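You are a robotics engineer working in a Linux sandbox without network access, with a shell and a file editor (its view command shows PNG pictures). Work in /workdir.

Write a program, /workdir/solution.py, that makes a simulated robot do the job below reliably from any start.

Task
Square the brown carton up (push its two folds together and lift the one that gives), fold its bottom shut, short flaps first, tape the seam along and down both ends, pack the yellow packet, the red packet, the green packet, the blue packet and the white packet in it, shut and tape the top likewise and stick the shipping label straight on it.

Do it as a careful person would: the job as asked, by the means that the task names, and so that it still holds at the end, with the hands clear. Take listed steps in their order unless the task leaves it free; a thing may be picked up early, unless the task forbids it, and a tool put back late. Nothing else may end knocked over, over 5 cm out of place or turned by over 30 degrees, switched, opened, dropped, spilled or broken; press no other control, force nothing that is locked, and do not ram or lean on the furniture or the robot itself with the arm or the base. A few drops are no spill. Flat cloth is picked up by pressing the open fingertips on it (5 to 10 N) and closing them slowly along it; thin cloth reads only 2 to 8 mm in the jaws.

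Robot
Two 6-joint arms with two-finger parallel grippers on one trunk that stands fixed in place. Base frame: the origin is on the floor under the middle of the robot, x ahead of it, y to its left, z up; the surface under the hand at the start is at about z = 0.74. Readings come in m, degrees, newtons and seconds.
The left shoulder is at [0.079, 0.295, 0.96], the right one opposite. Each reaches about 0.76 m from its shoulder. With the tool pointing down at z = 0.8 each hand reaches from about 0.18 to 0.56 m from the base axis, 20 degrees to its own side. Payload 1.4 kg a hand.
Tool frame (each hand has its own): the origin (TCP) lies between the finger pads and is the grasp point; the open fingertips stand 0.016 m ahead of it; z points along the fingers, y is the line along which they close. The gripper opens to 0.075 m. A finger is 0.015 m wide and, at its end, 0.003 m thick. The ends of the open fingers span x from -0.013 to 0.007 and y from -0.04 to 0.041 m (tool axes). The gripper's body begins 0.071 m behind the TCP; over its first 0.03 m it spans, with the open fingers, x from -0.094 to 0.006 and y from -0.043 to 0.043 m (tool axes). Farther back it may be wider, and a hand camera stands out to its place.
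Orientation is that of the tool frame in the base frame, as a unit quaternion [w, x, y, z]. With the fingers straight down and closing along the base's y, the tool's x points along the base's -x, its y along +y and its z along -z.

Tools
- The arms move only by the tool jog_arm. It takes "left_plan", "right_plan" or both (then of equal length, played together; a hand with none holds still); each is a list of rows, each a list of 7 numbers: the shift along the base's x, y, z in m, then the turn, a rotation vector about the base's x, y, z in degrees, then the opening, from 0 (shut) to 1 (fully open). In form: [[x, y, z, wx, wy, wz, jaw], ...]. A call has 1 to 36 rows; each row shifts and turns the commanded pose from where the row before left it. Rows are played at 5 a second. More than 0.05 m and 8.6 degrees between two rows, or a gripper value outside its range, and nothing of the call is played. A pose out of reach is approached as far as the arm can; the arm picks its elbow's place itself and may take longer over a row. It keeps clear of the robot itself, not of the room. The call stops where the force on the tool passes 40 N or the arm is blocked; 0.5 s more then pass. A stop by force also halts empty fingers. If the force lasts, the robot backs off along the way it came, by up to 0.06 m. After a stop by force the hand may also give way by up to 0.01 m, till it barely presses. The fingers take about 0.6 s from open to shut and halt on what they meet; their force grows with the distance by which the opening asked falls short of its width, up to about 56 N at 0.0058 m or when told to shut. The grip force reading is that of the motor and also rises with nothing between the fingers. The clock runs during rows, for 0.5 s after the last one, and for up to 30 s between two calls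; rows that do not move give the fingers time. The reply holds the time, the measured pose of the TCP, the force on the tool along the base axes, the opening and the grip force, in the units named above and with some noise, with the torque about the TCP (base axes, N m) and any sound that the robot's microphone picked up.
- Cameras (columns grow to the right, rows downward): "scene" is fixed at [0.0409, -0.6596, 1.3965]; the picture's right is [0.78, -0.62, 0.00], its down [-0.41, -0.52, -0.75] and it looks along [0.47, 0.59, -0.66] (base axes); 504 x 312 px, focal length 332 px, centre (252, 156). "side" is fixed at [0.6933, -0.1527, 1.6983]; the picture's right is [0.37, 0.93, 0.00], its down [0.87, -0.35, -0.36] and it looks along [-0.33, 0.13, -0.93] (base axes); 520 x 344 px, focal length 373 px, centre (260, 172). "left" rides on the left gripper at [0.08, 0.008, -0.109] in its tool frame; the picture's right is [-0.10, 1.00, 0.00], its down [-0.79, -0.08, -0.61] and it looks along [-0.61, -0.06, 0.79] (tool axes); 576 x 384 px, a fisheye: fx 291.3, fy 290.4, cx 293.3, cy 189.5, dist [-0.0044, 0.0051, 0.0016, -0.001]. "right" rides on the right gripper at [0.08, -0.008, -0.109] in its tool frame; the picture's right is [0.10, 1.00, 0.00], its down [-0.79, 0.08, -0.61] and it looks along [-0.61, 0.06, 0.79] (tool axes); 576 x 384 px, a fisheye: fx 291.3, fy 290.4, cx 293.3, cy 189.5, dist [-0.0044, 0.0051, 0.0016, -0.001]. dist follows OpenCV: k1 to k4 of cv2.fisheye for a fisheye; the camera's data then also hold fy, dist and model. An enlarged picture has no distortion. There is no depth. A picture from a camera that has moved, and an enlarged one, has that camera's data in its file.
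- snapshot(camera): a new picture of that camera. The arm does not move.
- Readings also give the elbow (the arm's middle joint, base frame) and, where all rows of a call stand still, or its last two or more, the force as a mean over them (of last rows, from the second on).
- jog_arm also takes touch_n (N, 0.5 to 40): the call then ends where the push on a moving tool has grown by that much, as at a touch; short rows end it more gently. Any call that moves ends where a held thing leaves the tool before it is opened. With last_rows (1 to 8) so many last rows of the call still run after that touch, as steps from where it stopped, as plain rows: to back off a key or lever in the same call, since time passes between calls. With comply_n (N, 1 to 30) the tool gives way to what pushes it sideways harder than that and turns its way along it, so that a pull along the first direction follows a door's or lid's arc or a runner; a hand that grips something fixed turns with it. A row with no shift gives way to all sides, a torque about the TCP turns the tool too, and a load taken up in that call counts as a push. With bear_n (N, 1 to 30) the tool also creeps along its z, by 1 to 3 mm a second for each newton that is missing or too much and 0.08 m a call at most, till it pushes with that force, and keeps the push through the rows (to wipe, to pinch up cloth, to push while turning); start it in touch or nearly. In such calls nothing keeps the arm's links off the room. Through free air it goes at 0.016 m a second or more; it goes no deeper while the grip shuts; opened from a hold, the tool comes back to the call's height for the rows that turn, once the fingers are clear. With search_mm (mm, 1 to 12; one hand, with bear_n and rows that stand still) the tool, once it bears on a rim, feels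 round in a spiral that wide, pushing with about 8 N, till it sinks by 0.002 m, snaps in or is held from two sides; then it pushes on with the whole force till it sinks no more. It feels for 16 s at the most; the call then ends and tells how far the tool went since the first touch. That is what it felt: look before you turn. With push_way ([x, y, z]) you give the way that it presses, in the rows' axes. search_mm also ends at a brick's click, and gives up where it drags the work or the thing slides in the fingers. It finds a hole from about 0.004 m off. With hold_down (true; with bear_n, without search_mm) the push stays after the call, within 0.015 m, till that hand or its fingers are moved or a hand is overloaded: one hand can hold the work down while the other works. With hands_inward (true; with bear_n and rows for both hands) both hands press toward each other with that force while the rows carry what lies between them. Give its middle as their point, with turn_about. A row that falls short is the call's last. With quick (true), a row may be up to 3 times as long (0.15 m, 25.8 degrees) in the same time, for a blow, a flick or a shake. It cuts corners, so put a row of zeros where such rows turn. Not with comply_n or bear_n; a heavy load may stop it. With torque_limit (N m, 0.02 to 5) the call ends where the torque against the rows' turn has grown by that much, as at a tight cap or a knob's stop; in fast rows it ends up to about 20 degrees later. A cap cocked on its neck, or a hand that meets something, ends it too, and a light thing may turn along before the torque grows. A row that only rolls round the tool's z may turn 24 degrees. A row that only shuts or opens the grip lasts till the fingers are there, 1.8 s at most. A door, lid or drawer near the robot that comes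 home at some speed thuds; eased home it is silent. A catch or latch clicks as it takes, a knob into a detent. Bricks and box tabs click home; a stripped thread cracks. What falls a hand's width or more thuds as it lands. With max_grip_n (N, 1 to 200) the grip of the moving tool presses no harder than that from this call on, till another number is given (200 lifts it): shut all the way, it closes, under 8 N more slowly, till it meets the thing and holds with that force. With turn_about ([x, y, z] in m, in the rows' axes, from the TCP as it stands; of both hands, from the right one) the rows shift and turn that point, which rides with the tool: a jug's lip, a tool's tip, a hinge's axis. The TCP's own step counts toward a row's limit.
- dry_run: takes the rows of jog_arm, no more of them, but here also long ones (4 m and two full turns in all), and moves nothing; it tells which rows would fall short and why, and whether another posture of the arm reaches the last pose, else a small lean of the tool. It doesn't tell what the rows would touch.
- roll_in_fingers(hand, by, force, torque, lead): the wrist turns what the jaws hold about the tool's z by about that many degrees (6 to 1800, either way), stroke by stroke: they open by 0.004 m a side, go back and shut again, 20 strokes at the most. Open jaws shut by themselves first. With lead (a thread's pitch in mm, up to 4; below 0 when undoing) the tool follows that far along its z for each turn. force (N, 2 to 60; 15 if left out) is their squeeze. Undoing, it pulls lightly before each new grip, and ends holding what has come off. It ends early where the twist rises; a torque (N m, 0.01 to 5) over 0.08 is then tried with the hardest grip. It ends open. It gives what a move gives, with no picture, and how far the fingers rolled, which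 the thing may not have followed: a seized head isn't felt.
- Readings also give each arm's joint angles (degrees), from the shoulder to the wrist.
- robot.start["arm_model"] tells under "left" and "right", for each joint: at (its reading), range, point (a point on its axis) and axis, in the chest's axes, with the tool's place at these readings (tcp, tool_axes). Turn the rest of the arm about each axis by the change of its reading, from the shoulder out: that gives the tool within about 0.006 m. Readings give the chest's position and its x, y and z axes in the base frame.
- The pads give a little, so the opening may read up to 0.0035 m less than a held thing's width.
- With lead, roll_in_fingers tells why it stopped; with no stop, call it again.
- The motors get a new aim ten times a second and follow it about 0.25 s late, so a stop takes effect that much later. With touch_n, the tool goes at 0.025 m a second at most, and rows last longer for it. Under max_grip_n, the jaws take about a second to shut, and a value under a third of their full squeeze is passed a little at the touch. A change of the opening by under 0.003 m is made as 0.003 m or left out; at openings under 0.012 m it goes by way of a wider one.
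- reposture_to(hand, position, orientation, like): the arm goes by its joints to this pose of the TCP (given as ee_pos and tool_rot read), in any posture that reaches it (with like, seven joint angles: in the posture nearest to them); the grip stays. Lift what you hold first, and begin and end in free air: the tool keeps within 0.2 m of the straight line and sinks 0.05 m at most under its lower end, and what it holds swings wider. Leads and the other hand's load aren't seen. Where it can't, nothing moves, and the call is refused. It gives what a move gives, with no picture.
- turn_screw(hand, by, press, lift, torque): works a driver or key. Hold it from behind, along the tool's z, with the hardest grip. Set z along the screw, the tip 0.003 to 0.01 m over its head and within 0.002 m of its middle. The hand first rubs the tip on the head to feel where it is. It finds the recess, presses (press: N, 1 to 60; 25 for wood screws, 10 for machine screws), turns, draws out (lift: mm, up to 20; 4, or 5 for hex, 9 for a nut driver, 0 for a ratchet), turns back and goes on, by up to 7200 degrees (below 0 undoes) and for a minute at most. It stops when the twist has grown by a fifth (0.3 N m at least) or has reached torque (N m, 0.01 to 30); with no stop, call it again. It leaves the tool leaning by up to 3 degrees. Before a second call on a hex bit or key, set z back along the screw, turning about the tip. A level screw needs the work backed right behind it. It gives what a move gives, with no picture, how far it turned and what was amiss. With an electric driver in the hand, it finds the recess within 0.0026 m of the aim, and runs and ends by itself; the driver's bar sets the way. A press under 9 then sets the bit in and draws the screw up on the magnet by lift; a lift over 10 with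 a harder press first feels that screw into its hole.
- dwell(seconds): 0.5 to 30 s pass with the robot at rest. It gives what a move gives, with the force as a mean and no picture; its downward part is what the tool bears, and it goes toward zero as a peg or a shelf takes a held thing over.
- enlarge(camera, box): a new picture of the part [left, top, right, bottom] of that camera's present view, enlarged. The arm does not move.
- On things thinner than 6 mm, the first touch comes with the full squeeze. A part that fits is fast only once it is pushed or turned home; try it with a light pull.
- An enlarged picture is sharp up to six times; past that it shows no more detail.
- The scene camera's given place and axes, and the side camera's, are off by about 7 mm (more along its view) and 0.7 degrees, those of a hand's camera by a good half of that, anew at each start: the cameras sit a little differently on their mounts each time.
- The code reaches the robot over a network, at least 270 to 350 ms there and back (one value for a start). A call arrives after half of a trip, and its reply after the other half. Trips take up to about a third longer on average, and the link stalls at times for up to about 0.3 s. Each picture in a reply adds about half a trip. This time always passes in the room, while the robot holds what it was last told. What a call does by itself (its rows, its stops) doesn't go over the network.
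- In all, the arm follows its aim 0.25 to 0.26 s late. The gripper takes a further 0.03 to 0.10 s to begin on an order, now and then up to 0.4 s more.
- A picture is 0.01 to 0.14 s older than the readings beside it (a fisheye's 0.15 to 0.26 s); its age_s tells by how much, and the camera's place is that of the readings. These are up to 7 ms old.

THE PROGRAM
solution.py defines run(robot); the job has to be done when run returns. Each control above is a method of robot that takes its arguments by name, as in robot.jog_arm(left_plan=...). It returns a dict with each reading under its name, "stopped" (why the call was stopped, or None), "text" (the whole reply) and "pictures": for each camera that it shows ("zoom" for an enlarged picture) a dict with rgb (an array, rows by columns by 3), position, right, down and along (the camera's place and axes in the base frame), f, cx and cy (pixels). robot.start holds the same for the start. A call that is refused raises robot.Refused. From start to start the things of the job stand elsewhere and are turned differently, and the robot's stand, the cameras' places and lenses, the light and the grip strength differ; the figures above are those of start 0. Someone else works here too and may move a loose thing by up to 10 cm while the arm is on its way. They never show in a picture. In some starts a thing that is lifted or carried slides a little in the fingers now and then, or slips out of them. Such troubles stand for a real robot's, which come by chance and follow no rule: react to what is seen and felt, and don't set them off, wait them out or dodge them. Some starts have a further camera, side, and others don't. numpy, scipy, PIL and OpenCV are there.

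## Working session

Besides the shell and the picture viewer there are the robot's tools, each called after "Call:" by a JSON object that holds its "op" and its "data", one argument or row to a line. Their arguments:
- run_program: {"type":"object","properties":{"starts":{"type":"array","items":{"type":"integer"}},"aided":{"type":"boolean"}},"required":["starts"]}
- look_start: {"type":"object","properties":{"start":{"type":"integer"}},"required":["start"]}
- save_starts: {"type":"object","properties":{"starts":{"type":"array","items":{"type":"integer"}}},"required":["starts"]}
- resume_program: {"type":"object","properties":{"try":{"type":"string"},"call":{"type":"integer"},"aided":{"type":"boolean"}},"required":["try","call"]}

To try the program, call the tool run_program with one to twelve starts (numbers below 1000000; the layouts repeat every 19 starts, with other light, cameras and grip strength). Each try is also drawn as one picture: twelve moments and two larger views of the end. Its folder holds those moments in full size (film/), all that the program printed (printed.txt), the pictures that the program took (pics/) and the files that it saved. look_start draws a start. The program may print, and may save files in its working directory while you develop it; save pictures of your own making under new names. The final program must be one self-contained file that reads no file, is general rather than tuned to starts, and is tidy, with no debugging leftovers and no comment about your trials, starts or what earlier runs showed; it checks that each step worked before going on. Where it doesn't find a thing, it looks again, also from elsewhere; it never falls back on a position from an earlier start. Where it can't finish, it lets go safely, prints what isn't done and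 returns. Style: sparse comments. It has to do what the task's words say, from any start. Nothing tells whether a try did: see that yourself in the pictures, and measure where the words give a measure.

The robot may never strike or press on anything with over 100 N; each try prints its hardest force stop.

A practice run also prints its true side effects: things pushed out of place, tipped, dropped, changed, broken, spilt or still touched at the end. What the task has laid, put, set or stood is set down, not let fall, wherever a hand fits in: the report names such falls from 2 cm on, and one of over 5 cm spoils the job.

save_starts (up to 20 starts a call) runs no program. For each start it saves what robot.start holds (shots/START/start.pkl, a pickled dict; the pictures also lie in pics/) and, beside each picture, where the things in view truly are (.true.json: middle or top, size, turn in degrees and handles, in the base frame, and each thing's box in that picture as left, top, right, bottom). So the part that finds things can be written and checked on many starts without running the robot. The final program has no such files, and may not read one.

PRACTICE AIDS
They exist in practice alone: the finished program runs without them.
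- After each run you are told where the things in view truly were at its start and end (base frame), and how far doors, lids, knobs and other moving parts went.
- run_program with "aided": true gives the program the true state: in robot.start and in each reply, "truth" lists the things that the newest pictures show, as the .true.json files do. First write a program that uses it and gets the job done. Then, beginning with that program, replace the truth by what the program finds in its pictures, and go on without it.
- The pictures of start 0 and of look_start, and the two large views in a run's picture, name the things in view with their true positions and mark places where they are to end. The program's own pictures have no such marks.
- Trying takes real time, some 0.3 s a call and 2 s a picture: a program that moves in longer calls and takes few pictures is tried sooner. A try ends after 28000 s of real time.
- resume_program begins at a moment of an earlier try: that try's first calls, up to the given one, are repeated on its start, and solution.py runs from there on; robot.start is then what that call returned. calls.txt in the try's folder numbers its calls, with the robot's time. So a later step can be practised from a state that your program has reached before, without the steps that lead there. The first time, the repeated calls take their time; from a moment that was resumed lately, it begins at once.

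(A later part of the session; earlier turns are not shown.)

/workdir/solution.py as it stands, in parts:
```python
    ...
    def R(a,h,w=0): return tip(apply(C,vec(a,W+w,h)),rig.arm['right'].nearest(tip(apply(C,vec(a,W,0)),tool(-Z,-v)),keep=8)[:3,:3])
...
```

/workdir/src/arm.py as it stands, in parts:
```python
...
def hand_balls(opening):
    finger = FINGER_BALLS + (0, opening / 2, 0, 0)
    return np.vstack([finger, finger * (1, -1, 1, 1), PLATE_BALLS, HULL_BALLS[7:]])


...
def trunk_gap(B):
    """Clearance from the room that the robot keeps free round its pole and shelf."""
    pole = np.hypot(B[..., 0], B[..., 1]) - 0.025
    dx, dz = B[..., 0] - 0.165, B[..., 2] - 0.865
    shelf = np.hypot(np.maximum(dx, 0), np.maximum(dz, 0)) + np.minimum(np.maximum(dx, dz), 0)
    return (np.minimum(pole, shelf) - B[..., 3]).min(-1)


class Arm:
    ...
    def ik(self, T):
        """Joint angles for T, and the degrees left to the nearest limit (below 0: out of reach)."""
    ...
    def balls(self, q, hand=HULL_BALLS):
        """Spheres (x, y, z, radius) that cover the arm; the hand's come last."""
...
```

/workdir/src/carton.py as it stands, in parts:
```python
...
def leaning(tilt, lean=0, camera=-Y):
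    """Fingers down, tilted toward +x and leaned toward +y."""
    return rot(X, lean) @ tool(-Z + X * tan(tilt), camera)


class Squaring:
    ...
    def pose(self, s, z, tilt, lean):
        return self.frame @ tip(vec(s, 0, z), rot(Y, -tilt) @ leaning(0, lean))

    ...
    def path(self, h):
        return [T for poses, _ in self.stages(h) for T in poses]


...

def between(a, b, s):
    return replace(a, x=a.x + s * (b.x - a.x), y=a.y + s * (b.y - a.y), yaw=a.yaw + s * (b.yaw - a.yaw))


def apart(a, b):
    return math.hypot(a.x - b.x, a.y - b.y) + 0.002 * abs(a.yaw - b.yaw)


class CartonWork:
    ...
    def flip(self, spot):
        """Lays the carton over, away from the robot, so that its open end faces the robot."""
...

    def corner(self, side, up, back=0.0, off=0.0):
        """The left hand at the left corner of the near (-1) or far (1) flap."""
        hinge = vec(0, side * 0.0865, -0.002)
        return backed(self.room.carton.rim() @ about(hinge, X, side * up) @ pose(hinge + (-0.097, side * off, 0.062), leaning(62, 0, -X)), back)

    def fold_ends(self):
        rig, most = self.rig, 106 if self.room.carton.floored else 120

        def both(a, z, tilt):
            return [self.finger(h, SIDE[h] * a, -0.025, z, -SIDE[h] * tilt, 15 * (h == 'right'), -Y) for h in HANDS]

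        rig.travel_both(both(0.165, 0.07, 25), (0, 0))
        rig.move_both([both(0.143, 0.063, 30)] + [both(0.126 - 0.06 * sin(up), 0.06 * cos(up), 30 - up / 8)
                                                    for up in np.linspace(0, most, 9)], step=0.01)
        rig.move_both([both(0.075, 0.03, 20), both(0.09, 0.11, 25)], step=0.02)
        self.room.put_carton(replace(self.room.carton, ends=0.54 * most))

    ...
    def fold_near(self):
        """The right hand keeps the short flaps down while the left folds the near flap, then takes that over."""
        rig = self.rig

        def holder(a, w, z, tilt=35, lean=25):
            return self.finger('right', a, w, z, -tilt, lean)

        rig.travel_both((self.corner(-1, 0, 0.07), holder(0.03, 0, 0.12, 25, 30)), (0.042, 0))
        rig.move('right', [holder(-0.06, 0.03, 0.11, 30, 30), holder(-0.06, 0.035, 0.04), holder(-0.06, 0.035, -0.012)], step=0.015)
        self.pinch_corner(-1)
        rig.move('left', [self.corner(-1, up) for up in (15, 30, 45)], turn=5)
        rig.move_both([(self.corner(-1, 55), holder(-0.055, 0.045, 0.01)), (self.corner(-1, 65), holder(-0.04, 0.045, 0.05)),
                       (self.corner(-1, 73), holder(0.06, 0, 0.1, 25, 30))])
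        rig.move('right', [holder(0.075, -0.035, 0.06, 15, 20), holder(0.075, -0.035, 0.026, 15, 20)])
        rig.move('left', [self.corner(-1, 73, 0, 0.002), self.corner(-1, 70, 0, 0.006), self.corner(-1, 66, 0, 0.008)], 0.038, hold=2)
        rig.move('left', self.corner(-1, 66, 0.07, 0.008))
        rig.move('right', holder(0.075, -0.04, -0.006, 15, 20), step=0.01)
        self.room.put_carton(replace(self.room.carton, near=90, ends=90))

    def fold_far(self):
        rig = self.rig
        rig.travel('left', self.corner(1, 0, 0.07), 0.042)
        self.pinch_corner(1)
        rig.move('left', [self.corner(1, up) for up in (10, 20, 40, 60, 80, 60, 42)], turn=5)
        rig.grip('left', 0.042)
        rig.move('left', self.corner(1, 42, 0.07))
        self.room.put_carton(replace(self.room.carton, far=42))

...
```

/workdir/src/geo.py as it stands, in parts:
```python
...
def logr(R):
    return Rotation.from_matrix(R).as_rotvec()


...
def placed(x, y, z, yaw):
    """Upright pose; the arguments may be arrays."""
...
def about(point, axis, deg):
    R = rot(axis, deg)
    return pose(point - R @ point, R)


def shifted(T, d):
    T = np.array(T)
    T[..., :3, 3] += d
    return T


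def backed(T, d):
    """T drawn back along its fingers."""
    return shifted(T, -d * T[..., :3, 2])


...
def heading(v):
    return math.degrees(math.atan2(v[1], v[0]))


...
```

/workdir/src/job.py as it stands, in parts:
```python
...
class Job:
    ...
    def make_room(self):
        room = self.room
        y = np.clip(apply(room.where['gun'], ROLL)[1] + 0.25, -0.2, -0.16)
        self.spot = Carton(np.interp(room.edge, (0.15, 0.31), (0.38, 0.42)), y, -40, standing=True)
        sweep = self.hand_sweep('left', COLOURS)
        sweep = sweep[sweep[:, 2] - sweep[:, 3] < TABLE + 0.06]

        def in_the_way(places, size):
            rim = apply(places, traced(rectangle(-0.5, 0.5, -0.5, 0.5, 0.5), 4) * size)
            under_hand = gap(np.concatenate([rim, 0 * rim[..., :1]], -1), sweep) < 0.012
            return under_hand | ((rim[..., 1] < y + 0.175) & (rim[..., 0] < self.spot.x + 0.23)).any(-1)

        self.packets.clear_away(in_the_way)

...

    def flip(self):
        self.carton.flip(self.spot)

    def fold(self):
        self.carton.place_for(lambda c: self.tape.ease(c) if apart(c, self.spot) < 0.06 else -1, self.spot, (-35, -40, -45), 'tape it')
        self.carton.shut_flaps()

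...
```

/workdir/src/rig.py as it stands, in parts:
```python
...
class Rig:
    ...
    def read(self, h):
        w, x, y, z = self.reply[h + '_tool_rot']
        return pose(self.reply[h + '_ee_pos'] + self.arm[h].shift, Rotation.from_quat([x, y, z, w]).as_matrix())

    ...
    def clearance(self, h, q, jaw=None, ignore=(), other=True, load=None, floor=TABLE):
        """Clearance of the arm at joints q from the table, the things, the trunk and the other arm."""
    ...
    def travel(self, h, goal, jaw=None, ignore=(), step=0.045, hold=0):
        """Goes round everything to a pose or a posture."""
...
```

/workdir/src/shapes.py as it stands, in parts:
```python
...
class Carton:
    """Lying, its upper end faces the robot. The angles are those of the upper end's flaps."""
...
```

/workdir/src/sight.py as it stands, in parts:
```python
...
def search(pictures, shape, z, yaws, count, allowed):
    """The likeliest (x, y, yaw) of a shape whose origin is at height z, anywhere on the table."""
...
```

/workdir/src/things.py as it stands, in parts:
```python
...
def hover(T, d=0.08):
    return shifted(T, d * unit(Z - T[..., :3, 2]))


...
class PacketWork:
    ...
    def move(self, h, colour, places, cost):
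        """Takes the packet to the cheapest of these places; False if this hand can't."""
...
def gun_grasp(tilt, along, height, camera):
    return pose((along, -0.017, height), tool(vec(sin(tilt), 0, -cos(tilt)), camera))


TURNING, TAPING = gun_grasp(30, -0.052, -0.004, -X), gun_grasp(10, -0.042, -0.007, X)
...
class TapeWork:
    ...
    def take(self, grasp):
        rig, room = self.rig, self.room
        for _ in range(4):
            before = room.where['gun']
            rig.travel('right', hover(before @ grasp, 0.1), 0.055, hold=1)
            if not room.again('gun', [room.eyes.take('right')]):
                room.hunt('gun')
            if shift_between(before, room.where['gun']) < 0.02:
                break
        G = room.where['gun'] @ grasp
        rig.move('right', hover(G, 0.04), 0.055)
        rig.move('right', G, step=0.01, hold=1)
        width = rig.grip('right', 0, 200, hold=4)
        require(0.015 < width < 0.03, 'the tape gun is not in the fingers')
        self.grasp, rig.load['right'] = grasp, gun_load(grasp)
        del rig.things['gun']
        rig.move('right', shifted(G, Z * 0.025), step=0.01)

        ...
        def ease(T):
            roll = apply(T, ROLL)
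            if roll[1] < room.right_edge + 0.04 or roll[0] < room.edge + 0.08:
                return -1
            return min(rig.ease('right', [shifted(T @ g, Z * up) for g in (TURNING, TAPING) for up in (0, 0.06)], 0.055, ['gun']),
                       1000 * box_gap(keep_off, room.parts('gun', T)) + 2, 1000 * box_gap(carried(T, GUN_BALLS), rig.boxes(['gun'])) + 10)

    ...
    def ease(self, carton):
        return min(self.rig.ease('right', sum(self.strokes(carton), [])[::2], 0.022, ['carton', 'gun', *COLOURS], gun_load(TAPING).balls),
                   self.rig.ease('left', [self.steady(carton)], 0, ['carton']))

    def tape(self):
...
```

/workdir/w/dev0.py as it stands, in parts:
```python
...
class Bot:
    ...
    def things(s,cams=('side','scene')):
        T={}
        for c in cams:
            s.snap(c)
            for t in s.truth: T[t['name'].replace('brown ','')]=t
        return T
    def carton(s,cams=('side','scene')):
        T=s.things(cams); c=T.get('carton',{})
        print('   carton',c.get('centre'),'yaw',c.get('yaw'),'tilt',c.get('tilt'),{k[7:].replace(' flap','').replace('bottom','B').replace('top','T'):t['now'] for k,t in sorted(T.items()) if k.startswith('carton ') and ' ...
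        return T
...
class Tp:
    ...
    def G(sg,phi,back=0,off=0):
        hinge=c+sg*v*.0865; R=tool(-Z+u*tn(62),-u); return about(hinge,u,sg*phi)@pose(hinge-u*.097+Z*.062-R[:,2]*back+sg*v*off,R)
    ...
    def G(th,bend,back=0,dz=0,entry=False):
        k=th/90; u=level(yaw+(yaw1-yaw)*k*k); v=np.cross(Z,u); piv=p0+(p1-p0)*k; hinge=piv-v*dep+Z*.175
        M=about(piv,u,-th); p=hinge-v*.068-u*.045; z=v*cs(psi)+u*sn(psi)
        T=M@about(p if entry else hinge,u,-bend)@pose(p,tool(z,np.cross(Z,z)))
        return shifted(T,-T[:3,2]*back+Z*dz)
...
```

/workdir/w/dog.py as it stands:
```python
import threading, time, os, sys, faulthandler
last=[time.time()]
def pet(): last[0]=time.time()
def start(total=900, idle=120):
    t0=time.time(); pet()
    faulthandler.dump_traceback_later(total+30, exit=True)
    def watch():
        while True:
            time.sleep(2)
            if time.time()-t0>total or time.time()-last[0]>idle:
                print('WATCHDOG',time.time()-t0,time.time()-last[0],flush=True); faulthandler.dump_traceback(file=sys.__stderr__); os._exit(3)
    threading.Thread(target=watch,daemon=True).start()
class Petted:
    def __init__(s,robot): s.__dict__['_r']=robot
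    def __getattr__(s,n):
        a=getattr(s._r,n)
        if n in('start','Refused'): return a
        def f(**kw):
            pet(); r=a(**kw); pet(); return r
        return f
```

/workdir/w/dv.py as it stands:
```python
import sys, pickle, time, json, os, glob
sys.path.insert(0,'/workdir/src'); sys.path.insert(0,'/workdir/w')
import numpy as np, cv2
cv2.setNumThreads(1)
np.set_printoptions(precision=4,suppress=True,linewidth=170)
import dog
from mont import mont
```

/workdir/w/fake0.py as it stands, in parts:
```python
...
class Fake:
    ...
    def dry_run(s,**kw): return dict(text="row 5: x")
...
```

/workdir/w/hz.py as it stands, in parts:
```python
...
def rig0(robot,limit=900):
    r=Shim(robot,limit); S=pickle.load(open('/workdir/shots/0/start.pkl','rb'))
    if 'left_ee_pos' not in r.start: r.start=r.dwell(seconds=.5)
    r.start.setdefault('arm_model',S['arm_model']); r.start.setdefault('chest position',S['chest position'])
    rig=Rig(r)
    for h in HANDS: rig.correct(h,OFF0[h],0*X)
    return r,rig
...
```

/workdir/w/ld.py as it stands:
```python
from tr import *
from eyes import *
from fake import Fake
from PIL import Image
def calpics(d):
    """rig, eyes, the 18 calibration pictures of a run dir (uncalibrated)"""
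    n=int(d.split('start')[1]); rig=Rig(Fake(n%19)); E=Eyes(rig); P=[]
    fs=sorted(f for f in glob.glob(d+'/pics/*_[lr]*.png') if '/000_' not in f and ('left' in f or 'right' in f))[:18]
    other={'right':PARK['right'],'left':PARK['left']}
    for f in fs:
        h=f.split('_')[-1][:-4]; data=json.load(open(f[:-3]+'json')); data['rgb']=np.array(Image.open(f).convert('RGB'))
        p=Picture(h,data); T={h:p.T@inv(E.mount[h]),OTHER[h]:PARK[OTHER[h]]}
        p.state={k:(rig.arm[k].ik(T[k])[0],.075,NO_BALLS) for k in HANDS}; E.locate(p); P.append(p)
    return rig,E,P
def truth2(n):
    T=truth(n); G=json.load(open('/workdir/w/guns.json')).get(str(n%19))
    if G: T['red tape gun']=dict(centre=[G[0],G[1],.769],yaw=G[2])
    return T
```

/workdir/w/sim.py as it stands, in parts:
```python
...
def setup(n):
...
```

View /workdir/w/a.png

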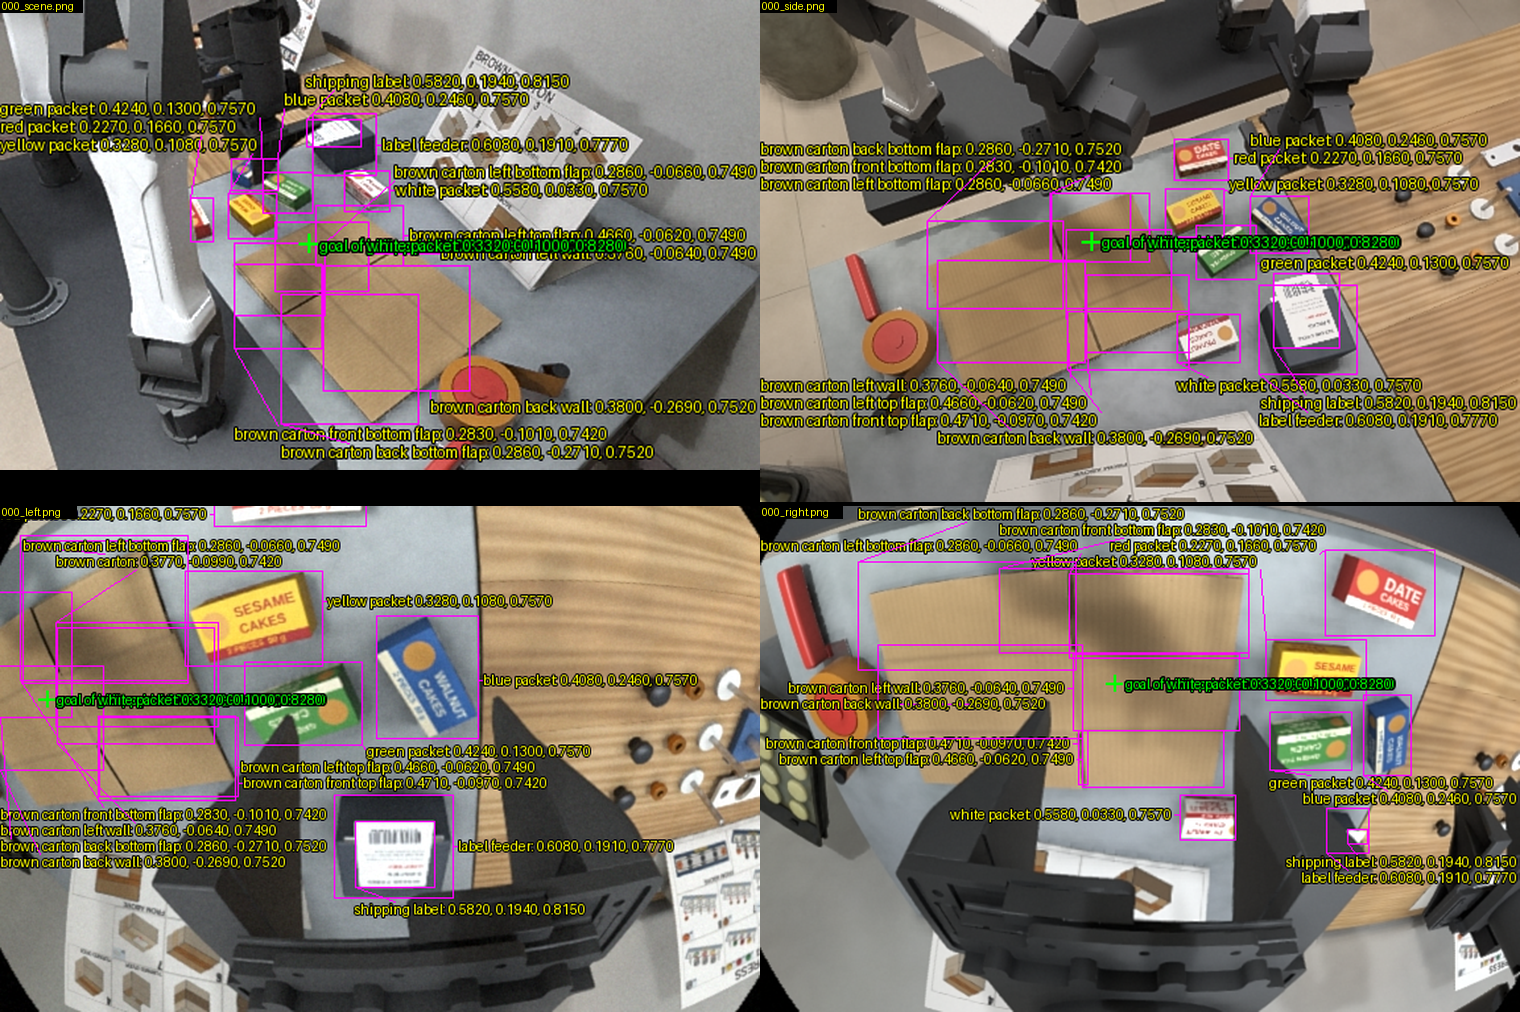

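```bash
cd /workdir; python3 - <<'E'
import re
s=open('src/things.py').read()
s=s.replace("rig.travel('right', hover(before @ grasp, 0.1), 0.055, hold=1)","rig.travel('right', shifted(before @ grasp, Z * 0.1), 0.055, hold=1)")
s=s.replace("rig.move('right', hover(G, 0.04), 0.055)","rig.move('right', shifted(G, Z * 0.045), 0.055)")
open('src/things.py','w').write(s)
E
cat > w/t47.py <<'E'
from sim import *
f,J=setup(0); r=J.rig; C=J.carton; R=J.room
for k in list(r.things): del r.things[k]
for fl in (False,True):
  for yaw in (-35,-42,-50,-57):
    print('floored',fl,'yaw',yaw,' cells: flaps/tape')
    for y in (-.14,-.17,-.2,-.23):
        row=[]
        for x in (.36,.38,.40,.42,.44,.46):
            c=Carton(x,y,yaw,standing=True,floored=fl); R.carton=c
            P=[C.corner(-1,u,b) for u,b in((0,.07),(0,0),(40,0),(73,0),(66,.07))]+[C.corner(1,u,b) for u,b in((0,.07),(0,0),(40,0),(80,0),(42,.07))]
            row.append('%4.0f/%3.0f'%(r.ease('left',P,.042),J.tape.ease(c)))
        print(y,' '.join(row))
E
cd w; python3 t47.py
```

```text
floored False yaw -35  cells: flaps/tape
-0.14   10/  4   18/  6   20/  8   23/  9   26/ 11   28/  4
-0.17   10/  1   18/  3   20/  4   23/  6   25/  7   27/-10
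-0.2    9/ -2   17/ -0   19/  1   22/  3   24/ -8   26/-27
-0.23    7/ -5   16/ -3   18/ -1   21/ -9   23/-27   25/-46
floored False yaw -42  cells: flaps/tape
-0.14   16/-19   19/ -3   23/ 15   26/  8   26/ -6   27/-27
-0.17   21/  7   24/ 12   27/ 12   28/ -2   30/-22   31/-42
-0.2   22/  7   25/  9   28/ -1   30/-20   33/-39   35/-59
-0.23   18/  4   25/ -3   27/-20   29/-39   32/-58   34/-78
floored False yaw -50  cells: flaps/tape
-0.14   20/-17   20/  3   20/ -7   21/-23   21/-43   22/-65
-0.17   24/-14   24/ -1   24/-19   25/-39   25/-59   26/-81
-0.2   28/ -0   28/-18   28/-37   29/-57   30/-78   31/-99
-0.23   30/-20   32/-38   33/-57   33/-77   34/-98   35/-119
floored False yaw -57  cells: flaps/tape
-0.14   15/ -2   16/-15   16/-35   17/-56   18/-77   20/-100
-0.17   19/-13   20/-32   20/-52   21/-73   22/-95   23/-117
-0.2   23/-32   24/-51   24/-71   25/-92   26/-114   27/-136
-0.23   27/-53   28/-72   29/-92   29/-113   30/-135   31/-157
floored True yaw -35  cells: flaps/tape
-0.14   -2/  4  -27/  6  -27/  8  -16/  9  -13/ 10   -1/ 11
-0.17  -28/  1  -27/  2  -27/  3  -15/  3  -11/  4    0/  5
-0.2  -28/ -2  -27/ -3  -27/ -3  -15/ -3  -10/ -2    2/ -1
-0.23  -28/ -7  -27/ -8  -27/ -8  -14/ -8   -9/ -8    4/-19
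floored True yaw -42  cells: flaps/tape
-0.14   -1/-19  -27/ -3  -23/ 14  -19/ 16  -12/ 18    2/  0
-0.17  -28/  7  -27/  8  -23/  9  -18/ 10  -10/  5    4/-15
-0.2  -28/  4  -27/  4  -23/  4  -18/  5   -9/-12    5/-32
-0.23  -28/ -1  -27/ -1  -23/ -1  -17/-12   -7/-31    7/-52
floored True yaw -50  cells: flaps/tape
-0.14  -27/-17  -27/  3  -21/ 17  -18/  4   -6/-17    8/-38
-0.17  -27/-14  -27/  6  -21/  8  -16/-12   -4/-33   12/-54
-0.2  -27/  3  -27/  9  -21/-10  -15/-30   -2/-51   14/-72
-0.23  -27/  5  -27/-11  -20/-30  -14/-50   -0/-71   16/-92
floored True yaw -57  cells: flaps/tape
-0.14   -3/  6   -2/ 11   -1/ -8  -11/-29    2/-51    4/-73
-0.17  -27/  4  -22/ -5  -20/-25   -9/-46    6/-68    9/-90
-0.2  -27/ -5  -22/-24  -19/-44   -7/-65    8/-87   14/-110
-0.23  -27/-26  -22/-45  -18/-65   -5/-86   10/-108   19/-131
```

```bash
cd /workdir/w; cat > t48.py <<'E'
from sim import *
f,J=setup(0); r=J.rig; C=J.carton; R=J.room
for k in list(r.things): del r.things[k]
def corner(c,side, up, back=0.0, tilt=62,a=-.097,hh=.062,cam=-X):
        hinge = vec(0, side * 0.0865, -0.002)
        return backed(c.rim() @ about(hinge, X, side * up) @ pose(hinge + (a, 0, hh), leaning(tilt, 0, cam)), back)
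for x,y,yaw in((.40,-.17,-42),(.42,-.15,-42),(.38,-.17,-42)):
  c=Carton(x,y,yaw,standing=True,floored=True); print(x,y,yaw)
  for tilt in (62,50,40,30,20):
    P=[corner(c,-1,u,b,tilt) for u,b in((0,.05),(0,0),(40,0),(60,0),(73,0),(66,.05))]+[corner(c,1,u,b,tilt) for u,b in((0,.05),(0,0),(40,0),(60,0),(80,0),(42,.05))]
    q,m=r.arm['left'].ik(np.array(P)); print(tilt,m.round(),(1000*r.clearance('left',q,.042,other=False)).round())
E
python3 t48.py
```

```text
0.4 -0.17 -42
62 [55. 61. 45. 24.  9. 12. 39. 46. 49. 36. 17. 43.] [ 29.   5.   3.   5.   7.  -9.  75.  98.  78.  35. -23.  40.]
50 [64. 66. 54. 40. 21. 30. 54. 59. 44. 28. 17. 39.] [ 68.  36.  28.  25.  26.  22. 102. 107.  71.  49. -17.  51.]
40 [57. 63. 64. 49. 33. 40. 66. 72. 43. 25.  9. 38.] [ 87.  61.  52.  47.  46.  52. 131. 122.  74.  47.  -9.  69.]
30 [39. 45. 59. 41. 31. 31. 48. 55. 43. 24.  7. 36.] [ 97.  86.  77.  70.  69.  84. 161. 142.  83.  47.   4.  90.]
20 [ 16.  22.  54.  34.  23.  25.  29.  37.  24.   4. -57.  10.] [105.  91. 102.  95.  93. 116. 183. 150.  96.  53.   5.  98.]
0.42 -0.15 -42
62 [51. 58. 43. 24.  9. 13. 39. 46. 48. 37. 13. 41.] [ 29.  11.  20.  25.  27.   8.  93. 117.  97.  44. -19.  58.]
50 [67. 69. 53. 41. 22. 32. 54. 59. 47. 31. 20. 42.] [ 68.  38.  43.  44.  46.  40. 117. 125.  89.  57.  -3.  63.]
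40 [59. 65. 63. 45. 36. 36. 66. 72. 45. 26. 12. 40.] [100.  64.  66.  65.  66.  70. 144. 139.  91.  66.   9.  78.]
30 [41. 47. 57. 38. 28. 28. 48. 55. 44. 25.  7. 41.] [112.  89.  91.  88.  89. 102. 174. 150.  98.  64.  23.  97.]
20 [ 20.  28.  53.  32.  20.  23.  29.  37.  30.  18. -30.  17.] [119. 110. 116. 105.  93. 119. 194. 150. 109.  67.  30. 112.]
0.38 -0.17 -42
62 [54. 58. 42. 22.  6.  9. 36. 43. 46. 34. 17. 40.] [ 29.   5.  -5. -15. -13. -11.  58.  78.  58.  32. -27.  24.]
50 [62. 64. 51. 37. 18. 27. 51. 56. 42. 26. 15. 37.] [ 63.  36.  20.   8.   6.   8.  89.  89.  53.  35. -23.  43.]
40 [57. 63. 60. 51. 30. 42. 66. 68. 41. 23.  8. 37.] [ 75.  61.  42.  30.  27.  36. 120. 106.  59.  30. -20.  65.]
30 [39. 46. 61. 42. 33. 33. 49. 56. 42. 24.  7. 34.] [ 86.  74.  66.  53.  49.  66. 151. 127.  71.  34. -12.  81.]
20 [ 19.  27.  55.  35.  24.  26.  31.  39.  23.   1. -55.   9.] [ 91.  73.  90.  78.  74.  99. 179. 150.  86.  41. -10.  89.]
```

```bash
cd /workdir; python3 - <<'E'
s=open('src/carton.py').read()
s=s.replace('''def between(a, b, s):''','''def corner(carton, side, up, back=0.0, off=0.0):
    """The left hand at the left corner of the near (-1) or far (1) flap."""
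    hinge = vec(0, side * 0.0865, -0.002)
    R = leaning(62 if side < 0 else 46, 0, -X)
    return backed(carton.rim() @ about(hinge, X, side * up) @ pose(hinge + (-0.097, side * off, 0.062), R), back)


def between(a, b, s):''')
a=s.index("    def corner(self, side, up"); b=s.index("    def fold_ends")
s=s[:a]+'''    def corner(self, *where):
        return corner(self.room.carton, *where)

    def ease(self, carton):
        return self.rig.ease('left', [corner(carton, *where) for where in ((-1, 0), (-1, 40), (-1, 66, 0.052), (1, 74))], 0.04, ['carton'])

'''+s[b:]
s=s.replace("self.corner(-1, 66, 0.07, 0.008)","self.corner(-1, 66, 0.052, 0.008)").replace("(10, 20, 40, 60, 80, 60, 42)","(10, 20, 40, 60, 74, 60, 41)").replace("self.corner(1, 42, 0.07)","self.corner(1, 41, 0.06)").replace("far=42","far=41")
open('src/carton.py','w').write(s)
s=open('src/job.py').read()
s=s.replace("lambda c: self.tape.ease(c) if apart(c, self.spot) < 0.06 else -1","lambda c: min(self.tape.ease(c), self.carton.ease(c)) if apart(c, self.spot) < 0.06 else -1")
s=s.replace("-0.2, -0.16)","-0.175, -0.15)").replace("(0.38, 0.42)), y, -40","(0.39, 0.42)), y, -41")
s=s.replace('''    def flip(self):
''','''    def flip(self):
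        self.spot = replace(self.spot, x=0.42)
''')
open('src/job.py','w').write(s)
E
cd w; (timeout 550 python3 sim.py 0 1 2 3 4 5 6 7 8 9 > /tmp/s1.txt 2>&1 &  timeout 550 python3 sim.py 10 11 12 13 14 15 16 17 18 > /tmp/s2.txt 2>&1; wait); cat /tmp/s1.txt /tmp/s2.txt
```

```text
0 FAIL laying the tape gun ready : right hand out of reach: body, row 2 q [-47.   9. 138.  13.  67. -48.] ['ready_gun:35', 'turn_ready:231', 'take:194', 'move:118', 'play:113']
0  t [] cpu 0
1 FAIL sticking the label on : hand out of reach: other arm, row 3 ['stick:335', 'dab:309', 'move:118', 'play:113']
1 | | | slide(0.41 -0.20 -80) | | | slide(0.42 -0.18 -75) | | lY rY | lR rR | lG rG | lB rB | lW rW | slide(0.42 -0.16 -45) | | t [809] cpu 13
2 FAIL sticking the label on : hand out of reach: other arm, row 3 ['stick:335', 'dab:309', 'move:118', 'play:113']
2 | lG rW lW | | slide(0.41 -0.20 -80) | | | slide(0.42 -0.18 -75) | | lY rY | lR rR | lG rG | lB rB | lW rW | slide(0.42 -0.16 -45) | | t [862] cpu 15
3 FAIL sticking the label on : hand out of reach: other arm, row 2 ['stick:335', 'dab:309', 'move:118', 'play:113']
3 | lY lG rW lW | | | | | slide(0.42 -0.18 -75) | | rY | rR | lG rG | rB | lW rW | slide(0.42 -0.16 -45) | | t [803] cpu 13
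4 FAIL making room : the white packet cannot be moved ['make_room:49', 'clear_away:116']
4 | lY t [20] cpu 1
5 FAIL sticking the label on : hand out of reach: other arm, row 3 ['stick:335', 'dab:309', 'move:118', 'play:113']
5 | lY lG rW lW | | | | | slide(0.42 -0.18 -75) | | rY | rR | lG rG | lB rB | lW rW | slide(0.42 -0.16 -45) | | t [844] cpu 14
6 FAIL making room : the white packet cannot be moved ['make_room:49', 'clear_away:116']
6 | lY lG t [20] cpu 2
7 FAIL laying the tape gun ready : right hand out of reach: body, row 2 q [-62.  19. 124.  25.  62. -67.] ['ready_gun:35', 'turn_ready:231', 'take:194', 'move:118', 'play:113']
7  t [] cpu 0
8 FAIL sticking the label on : hand out of reach: other arm, row 3 ['stick:335', 'dab:309', 'move:118', 'play:113']
8 | lW | | slide(0.41 -0.20 -80) | | | slide(0.42 -0.18 -75) | | rY | lR rR | lG rG | lB rB | lW rW | slide(0.42 -0.16 -45) | | t [792] cpu 14
9 FAIL sticking the label on : hand out of reach: other arm, row 3 ['stick:335', 'dab:309', 'move:118', 'play:113']
9 | lW | | slide(0.39 -0.22 -80) | | | slide(0.42 -0.18 -75) | | rY | lR rR | rG | lB rB | lW rW | slide(0.42 -0.16 -45) | | t [782] cpu 14
10 FAIL sticking the label on : hand out of reach: other arm, row 3 ['stick:335', 'dab:309', 'move:118', 'play:113']
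10 | lY lW | | | | | slide(0.42 -0.18 -75) | | rY | lR rR | lG rG | lB rB | lW rW | slide(0.42 -0.16 -45) | | t [824] cpu 12
11 FAIL sticking the label on : hand out of reach: other arm, row 3 ['stick:335', 'dab:309', 'move:118', 'play:113']
11 lay the tape 9 | lY rW lW | square the c 7 | | | | slide(0.42 -0.18 -75) | | lY rY | lR rR | lG rG | lB rB | lW rW | slide(0.42 -0.16 -45) | | t [865] cpu 18
12 FAIL sticking the label on : hand out of reach: other arm, row 3 ['stick:335', 'dab:309', 'move:118', 'play:113']
12 | | | slide(0.39 -0.22 -80) | | | slide(0.42 -0.18 -75) | | lY rY | lR rR | lG rG | lB rB | lW rW | tape it 9 slide(0.42 -0.14 -45) | | t [814] cpu 14
13 FAIL laying the tape gun ready : right hand out of reach: body, row 2 q [-59.  10. 136.  18.  63. -60.] ['ready_gun:35', 'turn_ready:231', 'take:194', 'move:118', 'play:113']
13 lay the tape 5 t [] cpu 0
14 FAIL laying the tape gun ready : right hand out of reach: body, row 2 q [-56.   8. 139.  16.  64. -57.] ['ready_gun:35', 'turn_ready:231', 'take:194', 'move:118', 'play:113']
14 lay the tape 5 t [] cpu 0
15 FAIL making room : the white packet cannot be moved ['make_room:49', 'clear_away:116']
15 lay the tape 4 | lY lG t [21] cpu 2
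16 FAIL making room : there is no room to square the carton ['make_room:41', 'hand_sweep:30', 'squaring:135', 'f1:27', 'first_that_fits:14', 'require:26']
16 | t [21] cpu 0
17 FAIL laying the tape gun ready : right hand out of reach: body, row 2 q [-38.   3. 146.   8.  70. -38.] ['ready_gun:35', 'turn_ready:231', 'take:194', 'move:118', 'play:113']
17  t [] cpu 0
18 FAIL making room : the white packet cannot be moved ['make_room:49', 'clear_away:116']
18 lay the tape 4 | lY lG t [21] cpu 2
```

```bash
cd /workdir/w; cat > t49.py <<'E'
from sim import *
for n in range(19):
    f,J=setup(n); r=J.rig; R=J.room; G=R.where['gun']; c=R.carton
    out=[]
    for g in (TURNING,gun_grasp(22,-.059,-.004,-X),gun_grasp(15,-.066,-.004,-X),gun_grasp(8,-.073,-.004,-X),TAPING):
        q,m=r.arm['right'].ik(G@g); out.append('%3.0f/%3.0f'%(m,1000*trunk_gap(r.arm['right'].balls(q,hand_balls(.055))[4:])))
    W=R.where['white']; L=R.where['label']
    print('%2d'%n,'gun',G[:2,3].round(3),'%4.0f'%heading(G[:,0]),'red tape gun' in truth2(n),*out,' carton %.3f %.3f %.0f'%(c.x,c.y,c.yaw),' white',W[:2,3].round(2),'%4.0f'%heading(W[:,0]),' label',L[:2,3].round(2),'%4.0f'%heading(L[:,0]))
E
python3 t49.py; grep -n "def getgun" -A32 dev0.py; ls ../shots
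```

```text
 0 gun [ 0.34  -0.472]    5 True  34/-25  38/-23  42/-19  46/ -9  -8/ 25  carton 0.378 -0.184 -89  white [0.56 0.03]  -92  label [0.58 0.19]  -97
 1 gun [ 0.368 -0.417]    4 True  29/  2  34/  5  39/  8  44/ 15 -22/ 53  carton 0.355 -0.116 -90  white [0.54 0.06]  -88  label [0.55 0.22]  -90
 2 gun [ 0.418 -0.467]    4 True  46/ 52  52/ 55  57/ 58  61/ 64 -20/103  carton 0.405 -0.166 -90  white [ 0.59 -0.06]   83  label [0.6  0.16]  -90
 3 gun [ 0.468 -0.567]    4 True  67/102  61/105  53/108  45/114 -14/153  carton 0.455 -0.266 -90  white [ 0.65 -0.17] -111  label [0.65 0.06]  -90
 4 gun [ 0.518 -0.46 ]    7 True  70/154  67/157  57/160  48/166 -27/203  carton 0.493 -0.139 -57  white [ 0.68 -0.05]   74  label [0.66 0.16]  -68
 5 gun [ 0.527 -0.588]    3 True  63/161  51/163  41/163  25/148 -18/176  carton 0.411 -0.278 -93  white [ 0.64 -0.17] -111  label [0.71 0.07] -119
 6 gun [ 0.477 -0.568]    4 False  67/111  60/114  52/118  43/123 -15/162  carton 0.465 -0.281 -81  white [ 0.6  -0.12]  -80  label [0.64 0.05]  -97
 7 gun [ 0.302 -0.549]    8 True  48/-56  51/-38  53/-23  55/-10  11/-13  carton 0.275 -0.251 -94  white [ 0.48 -0.1 ]  -91  label [0.53 0.04]  -59
 8 gun [ 0.397 -0.432]    0 True  35/ 29  41/ 32  46/ 36  51/ 42 -29/ 82  carton 0.353 -0.148 -88  white [0.58 0.03]  -71  label [0.6  0.19] -100
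 9 gun [ 0.383 -0.478]    4 False  41/ 17  47/ 20  51/ 24  56/ 30 -15/ 68  carton 0.364 -0.192 -79  white [ 0.53 -0.03]  -70  label [0.54 0.17] -101
10 gun [ 0.462 -0.427]    4 False  50/ 96  56/ 98  62/102  59/108 -31/146  carton 0.418 -0.147 -72  white [ 0.61 -0.03]  -96  label [0.71 0.18]  -72
11 gun [ 0.545 -0.413]    4 False  69/179  69/181  58/185  48/190 -38/215  carton 0.439 -0.166 -52  white [0.6  0.01]  -82  label [0.59 0.19]  -75
12 gun [ 0.415 -0.469]    4 False  46/ 49  51/ 52  56/ 55  61/ 61 -20/100  carton 0.362 -0.193 -69  white [0.46 0.12]  -93  label [0.6  0.17] -116
13 gun [ 0.295 -0.508]    4 False  35/-56  39/-38  42/-23  45/-10   4/-21  carton 0.347 -0.221 -99  white [ 0.58 -0.06] -101  label [0.54 0.11]  -94
14 gun [ 0.301 -0.494]    4 False  33/-56  37/-38  40/-23  43/-10   1/-15  carton 0.353 -0.207 -99  white [ 0.57 -0.18]   64  label [0.63 0.11]  -70
15 gun [ 0.363 -0.6  ]   17 True  45/  8  46/ 11  48/ 15  48/ 20  15/ 50  carton 0.329 -0.318 -90  white [ 0.52 -0.18]   84  label [0.58 0.  ]  -72
16 gun [ 0.404 -0.464]    4 False  43/ 38  48/ 40  53/ 44  58/ 50 -19/ 88  carton 0.337 -0.193 -65  white [ 0.52 -0.09]  -99  label [0.57 0.09]  -75
17 gun [ 0.344 -0.426]    4 False  26/-22  31/-19  35/-15  40/ -7 -17/ 29  carton 0.353 -0.136 -87  white [0.55 0.06]  -98  label [0.62 0.23]  -95
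18 gun [ 0.518 -0.617]    4 True  58/152  47/155  30/150  12/131 -14/164  carton 0.505 -0.316 -90  white [ 0.69 -0.14]  -88  label [0.7  0.02]  -90
292:def getgun(b,gf,G=pose(vec(.34,-.472,.769),rot(Z,5))):
293-    F=lambda T:fix(b,'right',T)
294-    g=grip(30,-.052,gz=-.004); G2=about(apply(G,vec(.035,.009,0)),Z,35)@G
295-    b.go('right',F(pose(vec(.33,-.46,1.0),DOWN)),.7,show=False)
296-    b.go('right',F(shifted(G@g,-(G@g)[:3,2]*.06)),step=.03,show=False); b.go('right',F(G@g),step=.01,hold=1)
297-    b.go('right',b.cmd['right'],0,hold=4,max_grip_n=200)
298-    b.go('right',[F(shifted(G@g,Z*.02)),F(shifted(G2@g,Z*.02)),F(shifted(G2@g,Z*.004))],step=.01,turn=5,hold=1)
299-    b.go('right',b.cmd['right'],.7,hold=3,show=False)
300-    b.go('right',F(shifted(G2@g,Z*.10)),step=.03,show=False); t=gunrep(b)
301-    if t: G2=pose(vec(*t['centre']),rot(Z,t['yaw']))
302-    jgo(b,{'right':shifted(G2@gf,Z*.10)},n=24)
303-    b.go('right',F(shifted(G2@gf,Z*.04)),step=.03,show=False); b.go('right',F(shifted(G2@gf,Z*.002)),step=.01,hold=1)
304-    b.go('right',b.cmd['right'],0,hold=4)
305-    b.go('right',F(shifted(G2@gf,Z*.05)),step=.01); gunrep(b)
306-    b.go('right',F(shifted(G2@gf,Z*.2)),step=.02)
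307-    return G2
308-def sidehold(b,c,u,a=-.036,w=.065):
309-    v=np.cross(Z,u); d=unit(u*.34-v*.94)
310-    def Lp(h,f):
311-        T=tip(c+u*a+v*w+Z*h,tool(-Z+d*tn(27),d)); return load(b,'left',T,-Z*f,q0=AR['left'].ik(T)[0])
312-    return Lp
313-def tape1(b,t):
314-    K=t.K; st=t.st; c,u=t.c,t.u
315-    T=gunat(c+u*.20,-u,0)@t.gf; jq(b,'right',[AR['right'].ik(shifted(T,Z*.02))[0]],n=20,turn=6); gunrep(b)
316-    b.go('right',[K(.17,-.052,0),K(.14,-.052,0)],step=.012); st()
317-    b.go('right',[K(.136,-.052,0,6)],turn=3,hold=1); st()
318-    b.go('right',[K(.136,-.02,0,6,-1),K(.136,.0,0,5,-1),K(.132,.018,0,2,0)],step=.008,turn=3); st()
319-    b.go('right',[K(.118,.02,0,0,0),K(.116,.014,0,0,7)],step=.008,turn=3); st()
320-    b.go('right',[K(.03,.014,3,1,7)],step=.008,turn=3); st('b0',.05)
321-    b.go('left',pose(b.cmd['left'][:3,3]-b.cmd['left'][:3,2]*.04,b.cmd['left'][:3,:3]),show=False)
322-    Lp=sidehold(b,c,u); jq(b,'left',[AR['left'].ik(Lp(.035,0))[0]],n=16,jaw=0)
323-    b.go('left',[Lp(0,0),Lp(0,10)],step=.012,turn=3); st()
324-    b.go('right',[K(.03-.14*s,.014,3+45*s,1,7) for s in np.linspace(0,1,15)],step=.03,turn=4); st('b1')
0
1
10
11
12
13
14
15
16
17
18
2
3
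4
5
6
7
8
9
```

```bash
cd /workdir; cat > solution.py <<'E'
import sys; sys.path.insert(0,'/workdir/w')
from hz import *
from things import *
def run(robot):
    r,rig=rig0(robot,400)
    def dry(h,poses):
        P=[rig.read(h)]+poses
        rows=[[*map(float,(b-a)[:3,3]),*map(float,np.degrees(logr(b[:3,:3]@a[:3,:3].T))),.7] for a,b in zip(P,P[1:])]
        return robot.dry_run(**{h+'_plan':rows})['text']
    rig.travel('right',pose((.3,-.45,.95),DOWN))
    for name,g in(('TURN',TURNING),('TAPE',TAPING)):
      for y in (-.3,-.38,-.42,-.46,-.5,-.55,-.6):
        xs=np.arange(.42,.25,-.005)[:34]
        yaw=4 if name=='TURN' else 40
        P=[placed(x,y,.769,yaw)@g for x in xs]
        t=dry('right',[shifted(P[0],Z*.1)]+P)
        m=re.search(r'[Rr]ows? (\d+)',t)
        print(name,y,xs[int(m.group(1))-2] if m else None,t[:260].replace('\n',' '))
E
```

```text
(no output)
```

Call:
{"op": "run_program", "data": {
  "starts": [0],
  "aided": true
}}

```text
start 0: the program ran to its end; ended at 8 s after 15 calls; force stops 0; side effects: none; picture: runs/065_start0/film.png
truly, at the start (base frame, m): brown carton middle [0.377, -0.099, 0.742], turned -89.0 degrees; yellow packet middle [0.328, 0.108, 0.757], turned 93.0 degrees; brown carton inside top [0.332, -0.1, 0.828], turned -89.0 degrees; red packet middle [0.227, 0.166, 0.757], turned 83.0 degrees; green packet middle [0.424, 0.13, 0.757], turned -78.0 degrees; blue packet middle [0.408, 0.246, 0.757], turned 23.0 degrees; white packet middle [0.558, 0.033, 0.757], turned -92.0 degrees; shipping label middle [0.582, 0.194, 0.815], turned -97.0 degrees; brown carton left bottom flap middle [0.286, -0.066, 0.749], turned to 0.0 degrees (shut 90.0, open 0.0); brown carton front bottom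 flap middle [0.283, -0.101, 0.742], turned to 0.0 degrees (shut 90.0, open 0.0); brown carton left wall middle [0.376, -0.064, 0.749], turned to 2.0 degrees (shut 90.0, open 0.0); brown carton back bottom flap middle [0.286, -0.271, 0.752], turned to 0.0 degrees (shut 90.0, open 0.0); brown carton left top flap middle [0.466, -0.062, 0.749], turned to 0.0 degrees (shut 90.0, open 0.0); label feeder middle [0.608, 0.191, 0.777], turned -97.0 degrees; brown carton front top flap middle [0.471, -0.097, 0.742], turned to 0.0 degrees (shut 90.0, open 0.0); brown carton back wall middle [0.38, -0.269, 0.752], turned to 178.0 degrees (shut 90.0, open 0.0)
truly, at the end (base frame, m): brown carton middle [0.377, -0.099, 0.742], turned -89.0 degrees; yellow packet middle [0.328, 0.108, 0.757], turned 93.0 degrees; brown carton inside top [0.332, -0.1, 0.828], turned -89.0 degrees; red packet middle [0.227, 0.166, 0.757], turned 83.0 degrees; green packet middle [0.424, 0.13, 0.757], turned -78.0 degrees; blue packet middle [0.408, 0.246, 0.757], turned 23.0 degrees; white packet middle [0.558, 0.033, 0.757], turned -92.0 degrees; shipping label middle [0.582, 0.194, 0.815], turned -97.0 degrees; red tape gun middle [0.34, -0.472, 0.769], turned 5.0 degrees; brown carton right bottom flap middle [0.291, -0.306, 0.745], turned to -0.0 degrees (shut 90.0, open 0.0); brown carton back bottom flap middle [0.286, -0.271, 0.752], turned to 0.0 degrees (shut 90.0, open 0.0); brown carton back wall middle [0.38, -0.269, 0.752], turned to 178.0 degrees (shut 90.0, open 0.0); brown carton back top flap middle [0.474, -0.267, 0.752], turned to 0.0 degrees (shut 90.0, open 0.0); label feeder middle [0.608, 0.191, 0.777], turned -97.0 degrees; brown carton left wall middle [0.376, -0.064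, 0.749], turned to 2.0 degrees (shut 90.0, open 0.0); brown carton left bottom flap middle [0.286, -0.066, 0.749], turned to 0.0 degrees (shut 90.0, open 0.0)
truly, parts that move: brown carton left bottom flap turns from 90 (shut) to 0 (open) degrees: 0 at the start, 0 to 0 on the way, 0 at the end; brown carton front bottom flap turns from 90 (shut) to 0 (open) degrees: 0 at the start, 0 to 0 on the way, 0 at the end; brown carton left wall turns from 90 (shut) to 0 (open) degrees: 2 at the start, 2 to 2 on the way, 2 at the end; brown carton back bottom flap turns from 90 (shut) to 0 (open) degrees: 0 at the start, 0 to 0 on the way, 0 at the end; brown carton left top flap turns from 90 (shut) to 0 (open) degrees: 0 at the start, 0 to 0 on the way, 0 at the end; brown carton front top flap turns from 90 (shut) to 0 (open) degrees: 0 at the start, 0 to 0 on the way, 0 at the end; brown carton back wall turns from 90 (shut) to 0 (open) degrees: 178 at the start, 178 to 178 on the way, 178 at the end; brown carton back top flap turns from 90 (shut) to 0 (open) degrees: 0 at the start, 0 to 0 on the way, 0 at the end
```

```bash
cd $(/workdir/last); cat log.txt
```

```text
TURN -0.3 0.3549999999999999 right hand would fall short: row 15, 16, 17, 18, 19, 20, 21, 22, 23, 24, 25, 26, 27, 28, 29, 30, 31, 32, 33, 34, 35 (row 15: the arm would meet the robot's body; short by 0.004 m and 0.0 degrees; no clear posture reaches the last pose from here; it does with t
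TURN -0.38 0.3549999999999999 right hand would fall short: row 15, 16, 17, 18, 19, 20, 21, 22, 23, 24, 25, 26, 27, 28, 29, 30, 31, 32, 33, 34, 35 (row 15: the arm would meet the robot's body; short by 0.004 m and 0.0 degrees; no clear posture reaches the last pose from here; it does with t
TURN -0.42 None every row is in reach
TURN -0.46 None every row is in reach
TURN -0.5 None every row is in reach
TURN -0.55 None every row is in reach
TURN -0.6 None every row is in reach
TAPE -0.3 0.25499999999999984 right hand would fall short: row 1, 2, 3, 4, 5, 6, 7, 8, 28, 29, 30, 31, 32, 33, 34, 35 (row 1: joint 6 at its end (1 is at the shoulder); short by 0.003 m and 2.0 degrees; no clear posture reaches the last pose from here)
TAPE -0.38 0.27499999999999986 right hand would fall short: row 31, 32, 33, 34, 35 (row 31: the arm would meet the robot's body; short by 0.005 m and 0.0 degrees; no clear posture reaches the last pose from here; it does with the tool turned by [22.0, 20.0, 5.0] degrees about the base axes)
TAPE -0.42 None every row is in reach
TAPE -0.46 None every row is in reach
TAPE -0.5 None every row is in reach
TAPE -0.55 None every row is in reach
TAPE -0.6 None every row is in reach
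```

```bash
cd /workdir; cat > solution.py <<'E'
import sys; sys.path.insert(0,'/workdir/w')
from hz import *
from things import *
def run(robot):
    r,rig=rig0(robot,400)
    def dry(h,poses):
        P=[rig.read(h)]+poses
        rows=[[*map(float,(b-a)[:3,3]),*map(float,np.degrees(logr(b[:3,:3]@a[:3,:3].T))),.7] for a,b in zip(P,P[1:])]
        return robot.dry_run(**{h+'_plan':rows})['text']
    rig.travel('right',pose((.3,-.52,.95),DOWN))
    for name,g,yaw in(('TURN',TURNING,4),('TURN',TURNING,40),('TAPE',TAPING,40),('DOWN',pose((-.15,0,.03),DOWN),0)):
      for x in (.33,.30,.27,.24):
        ys=np.arange(-.50,-.30,.005)[:34]-.04*(name=='DOWN')
        P=[placed(x,y,.769,yaw)@g for y in ys]
        t=dry('right',[shifted(P[0],Z*.1)]+P)
        m=re.search(r'\(row (\d+)',t)
        if m:
            T=P[max(0,int(m.group(1))-2)]; B=rig.arm['right'].balls(rig.arm['right'].ik(T)[0],hand_balls(.052))[4:]
            k=(B[:,0]-B[:,3]<.168)&(B[:,2]-B[:,3]<.868)
            b=B[k][np.argmax(B[k,1]+B[k,3])] if k.any() else None
            print(name,yaw,x,ys[int(m.group(1))-2].round(3),b,None if b is None else (b[1]+b[3]).round(3),t[m.start():m.start()+50])
        else: print(name,yaw,x,'free')
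E
```

```text
(no output)
```

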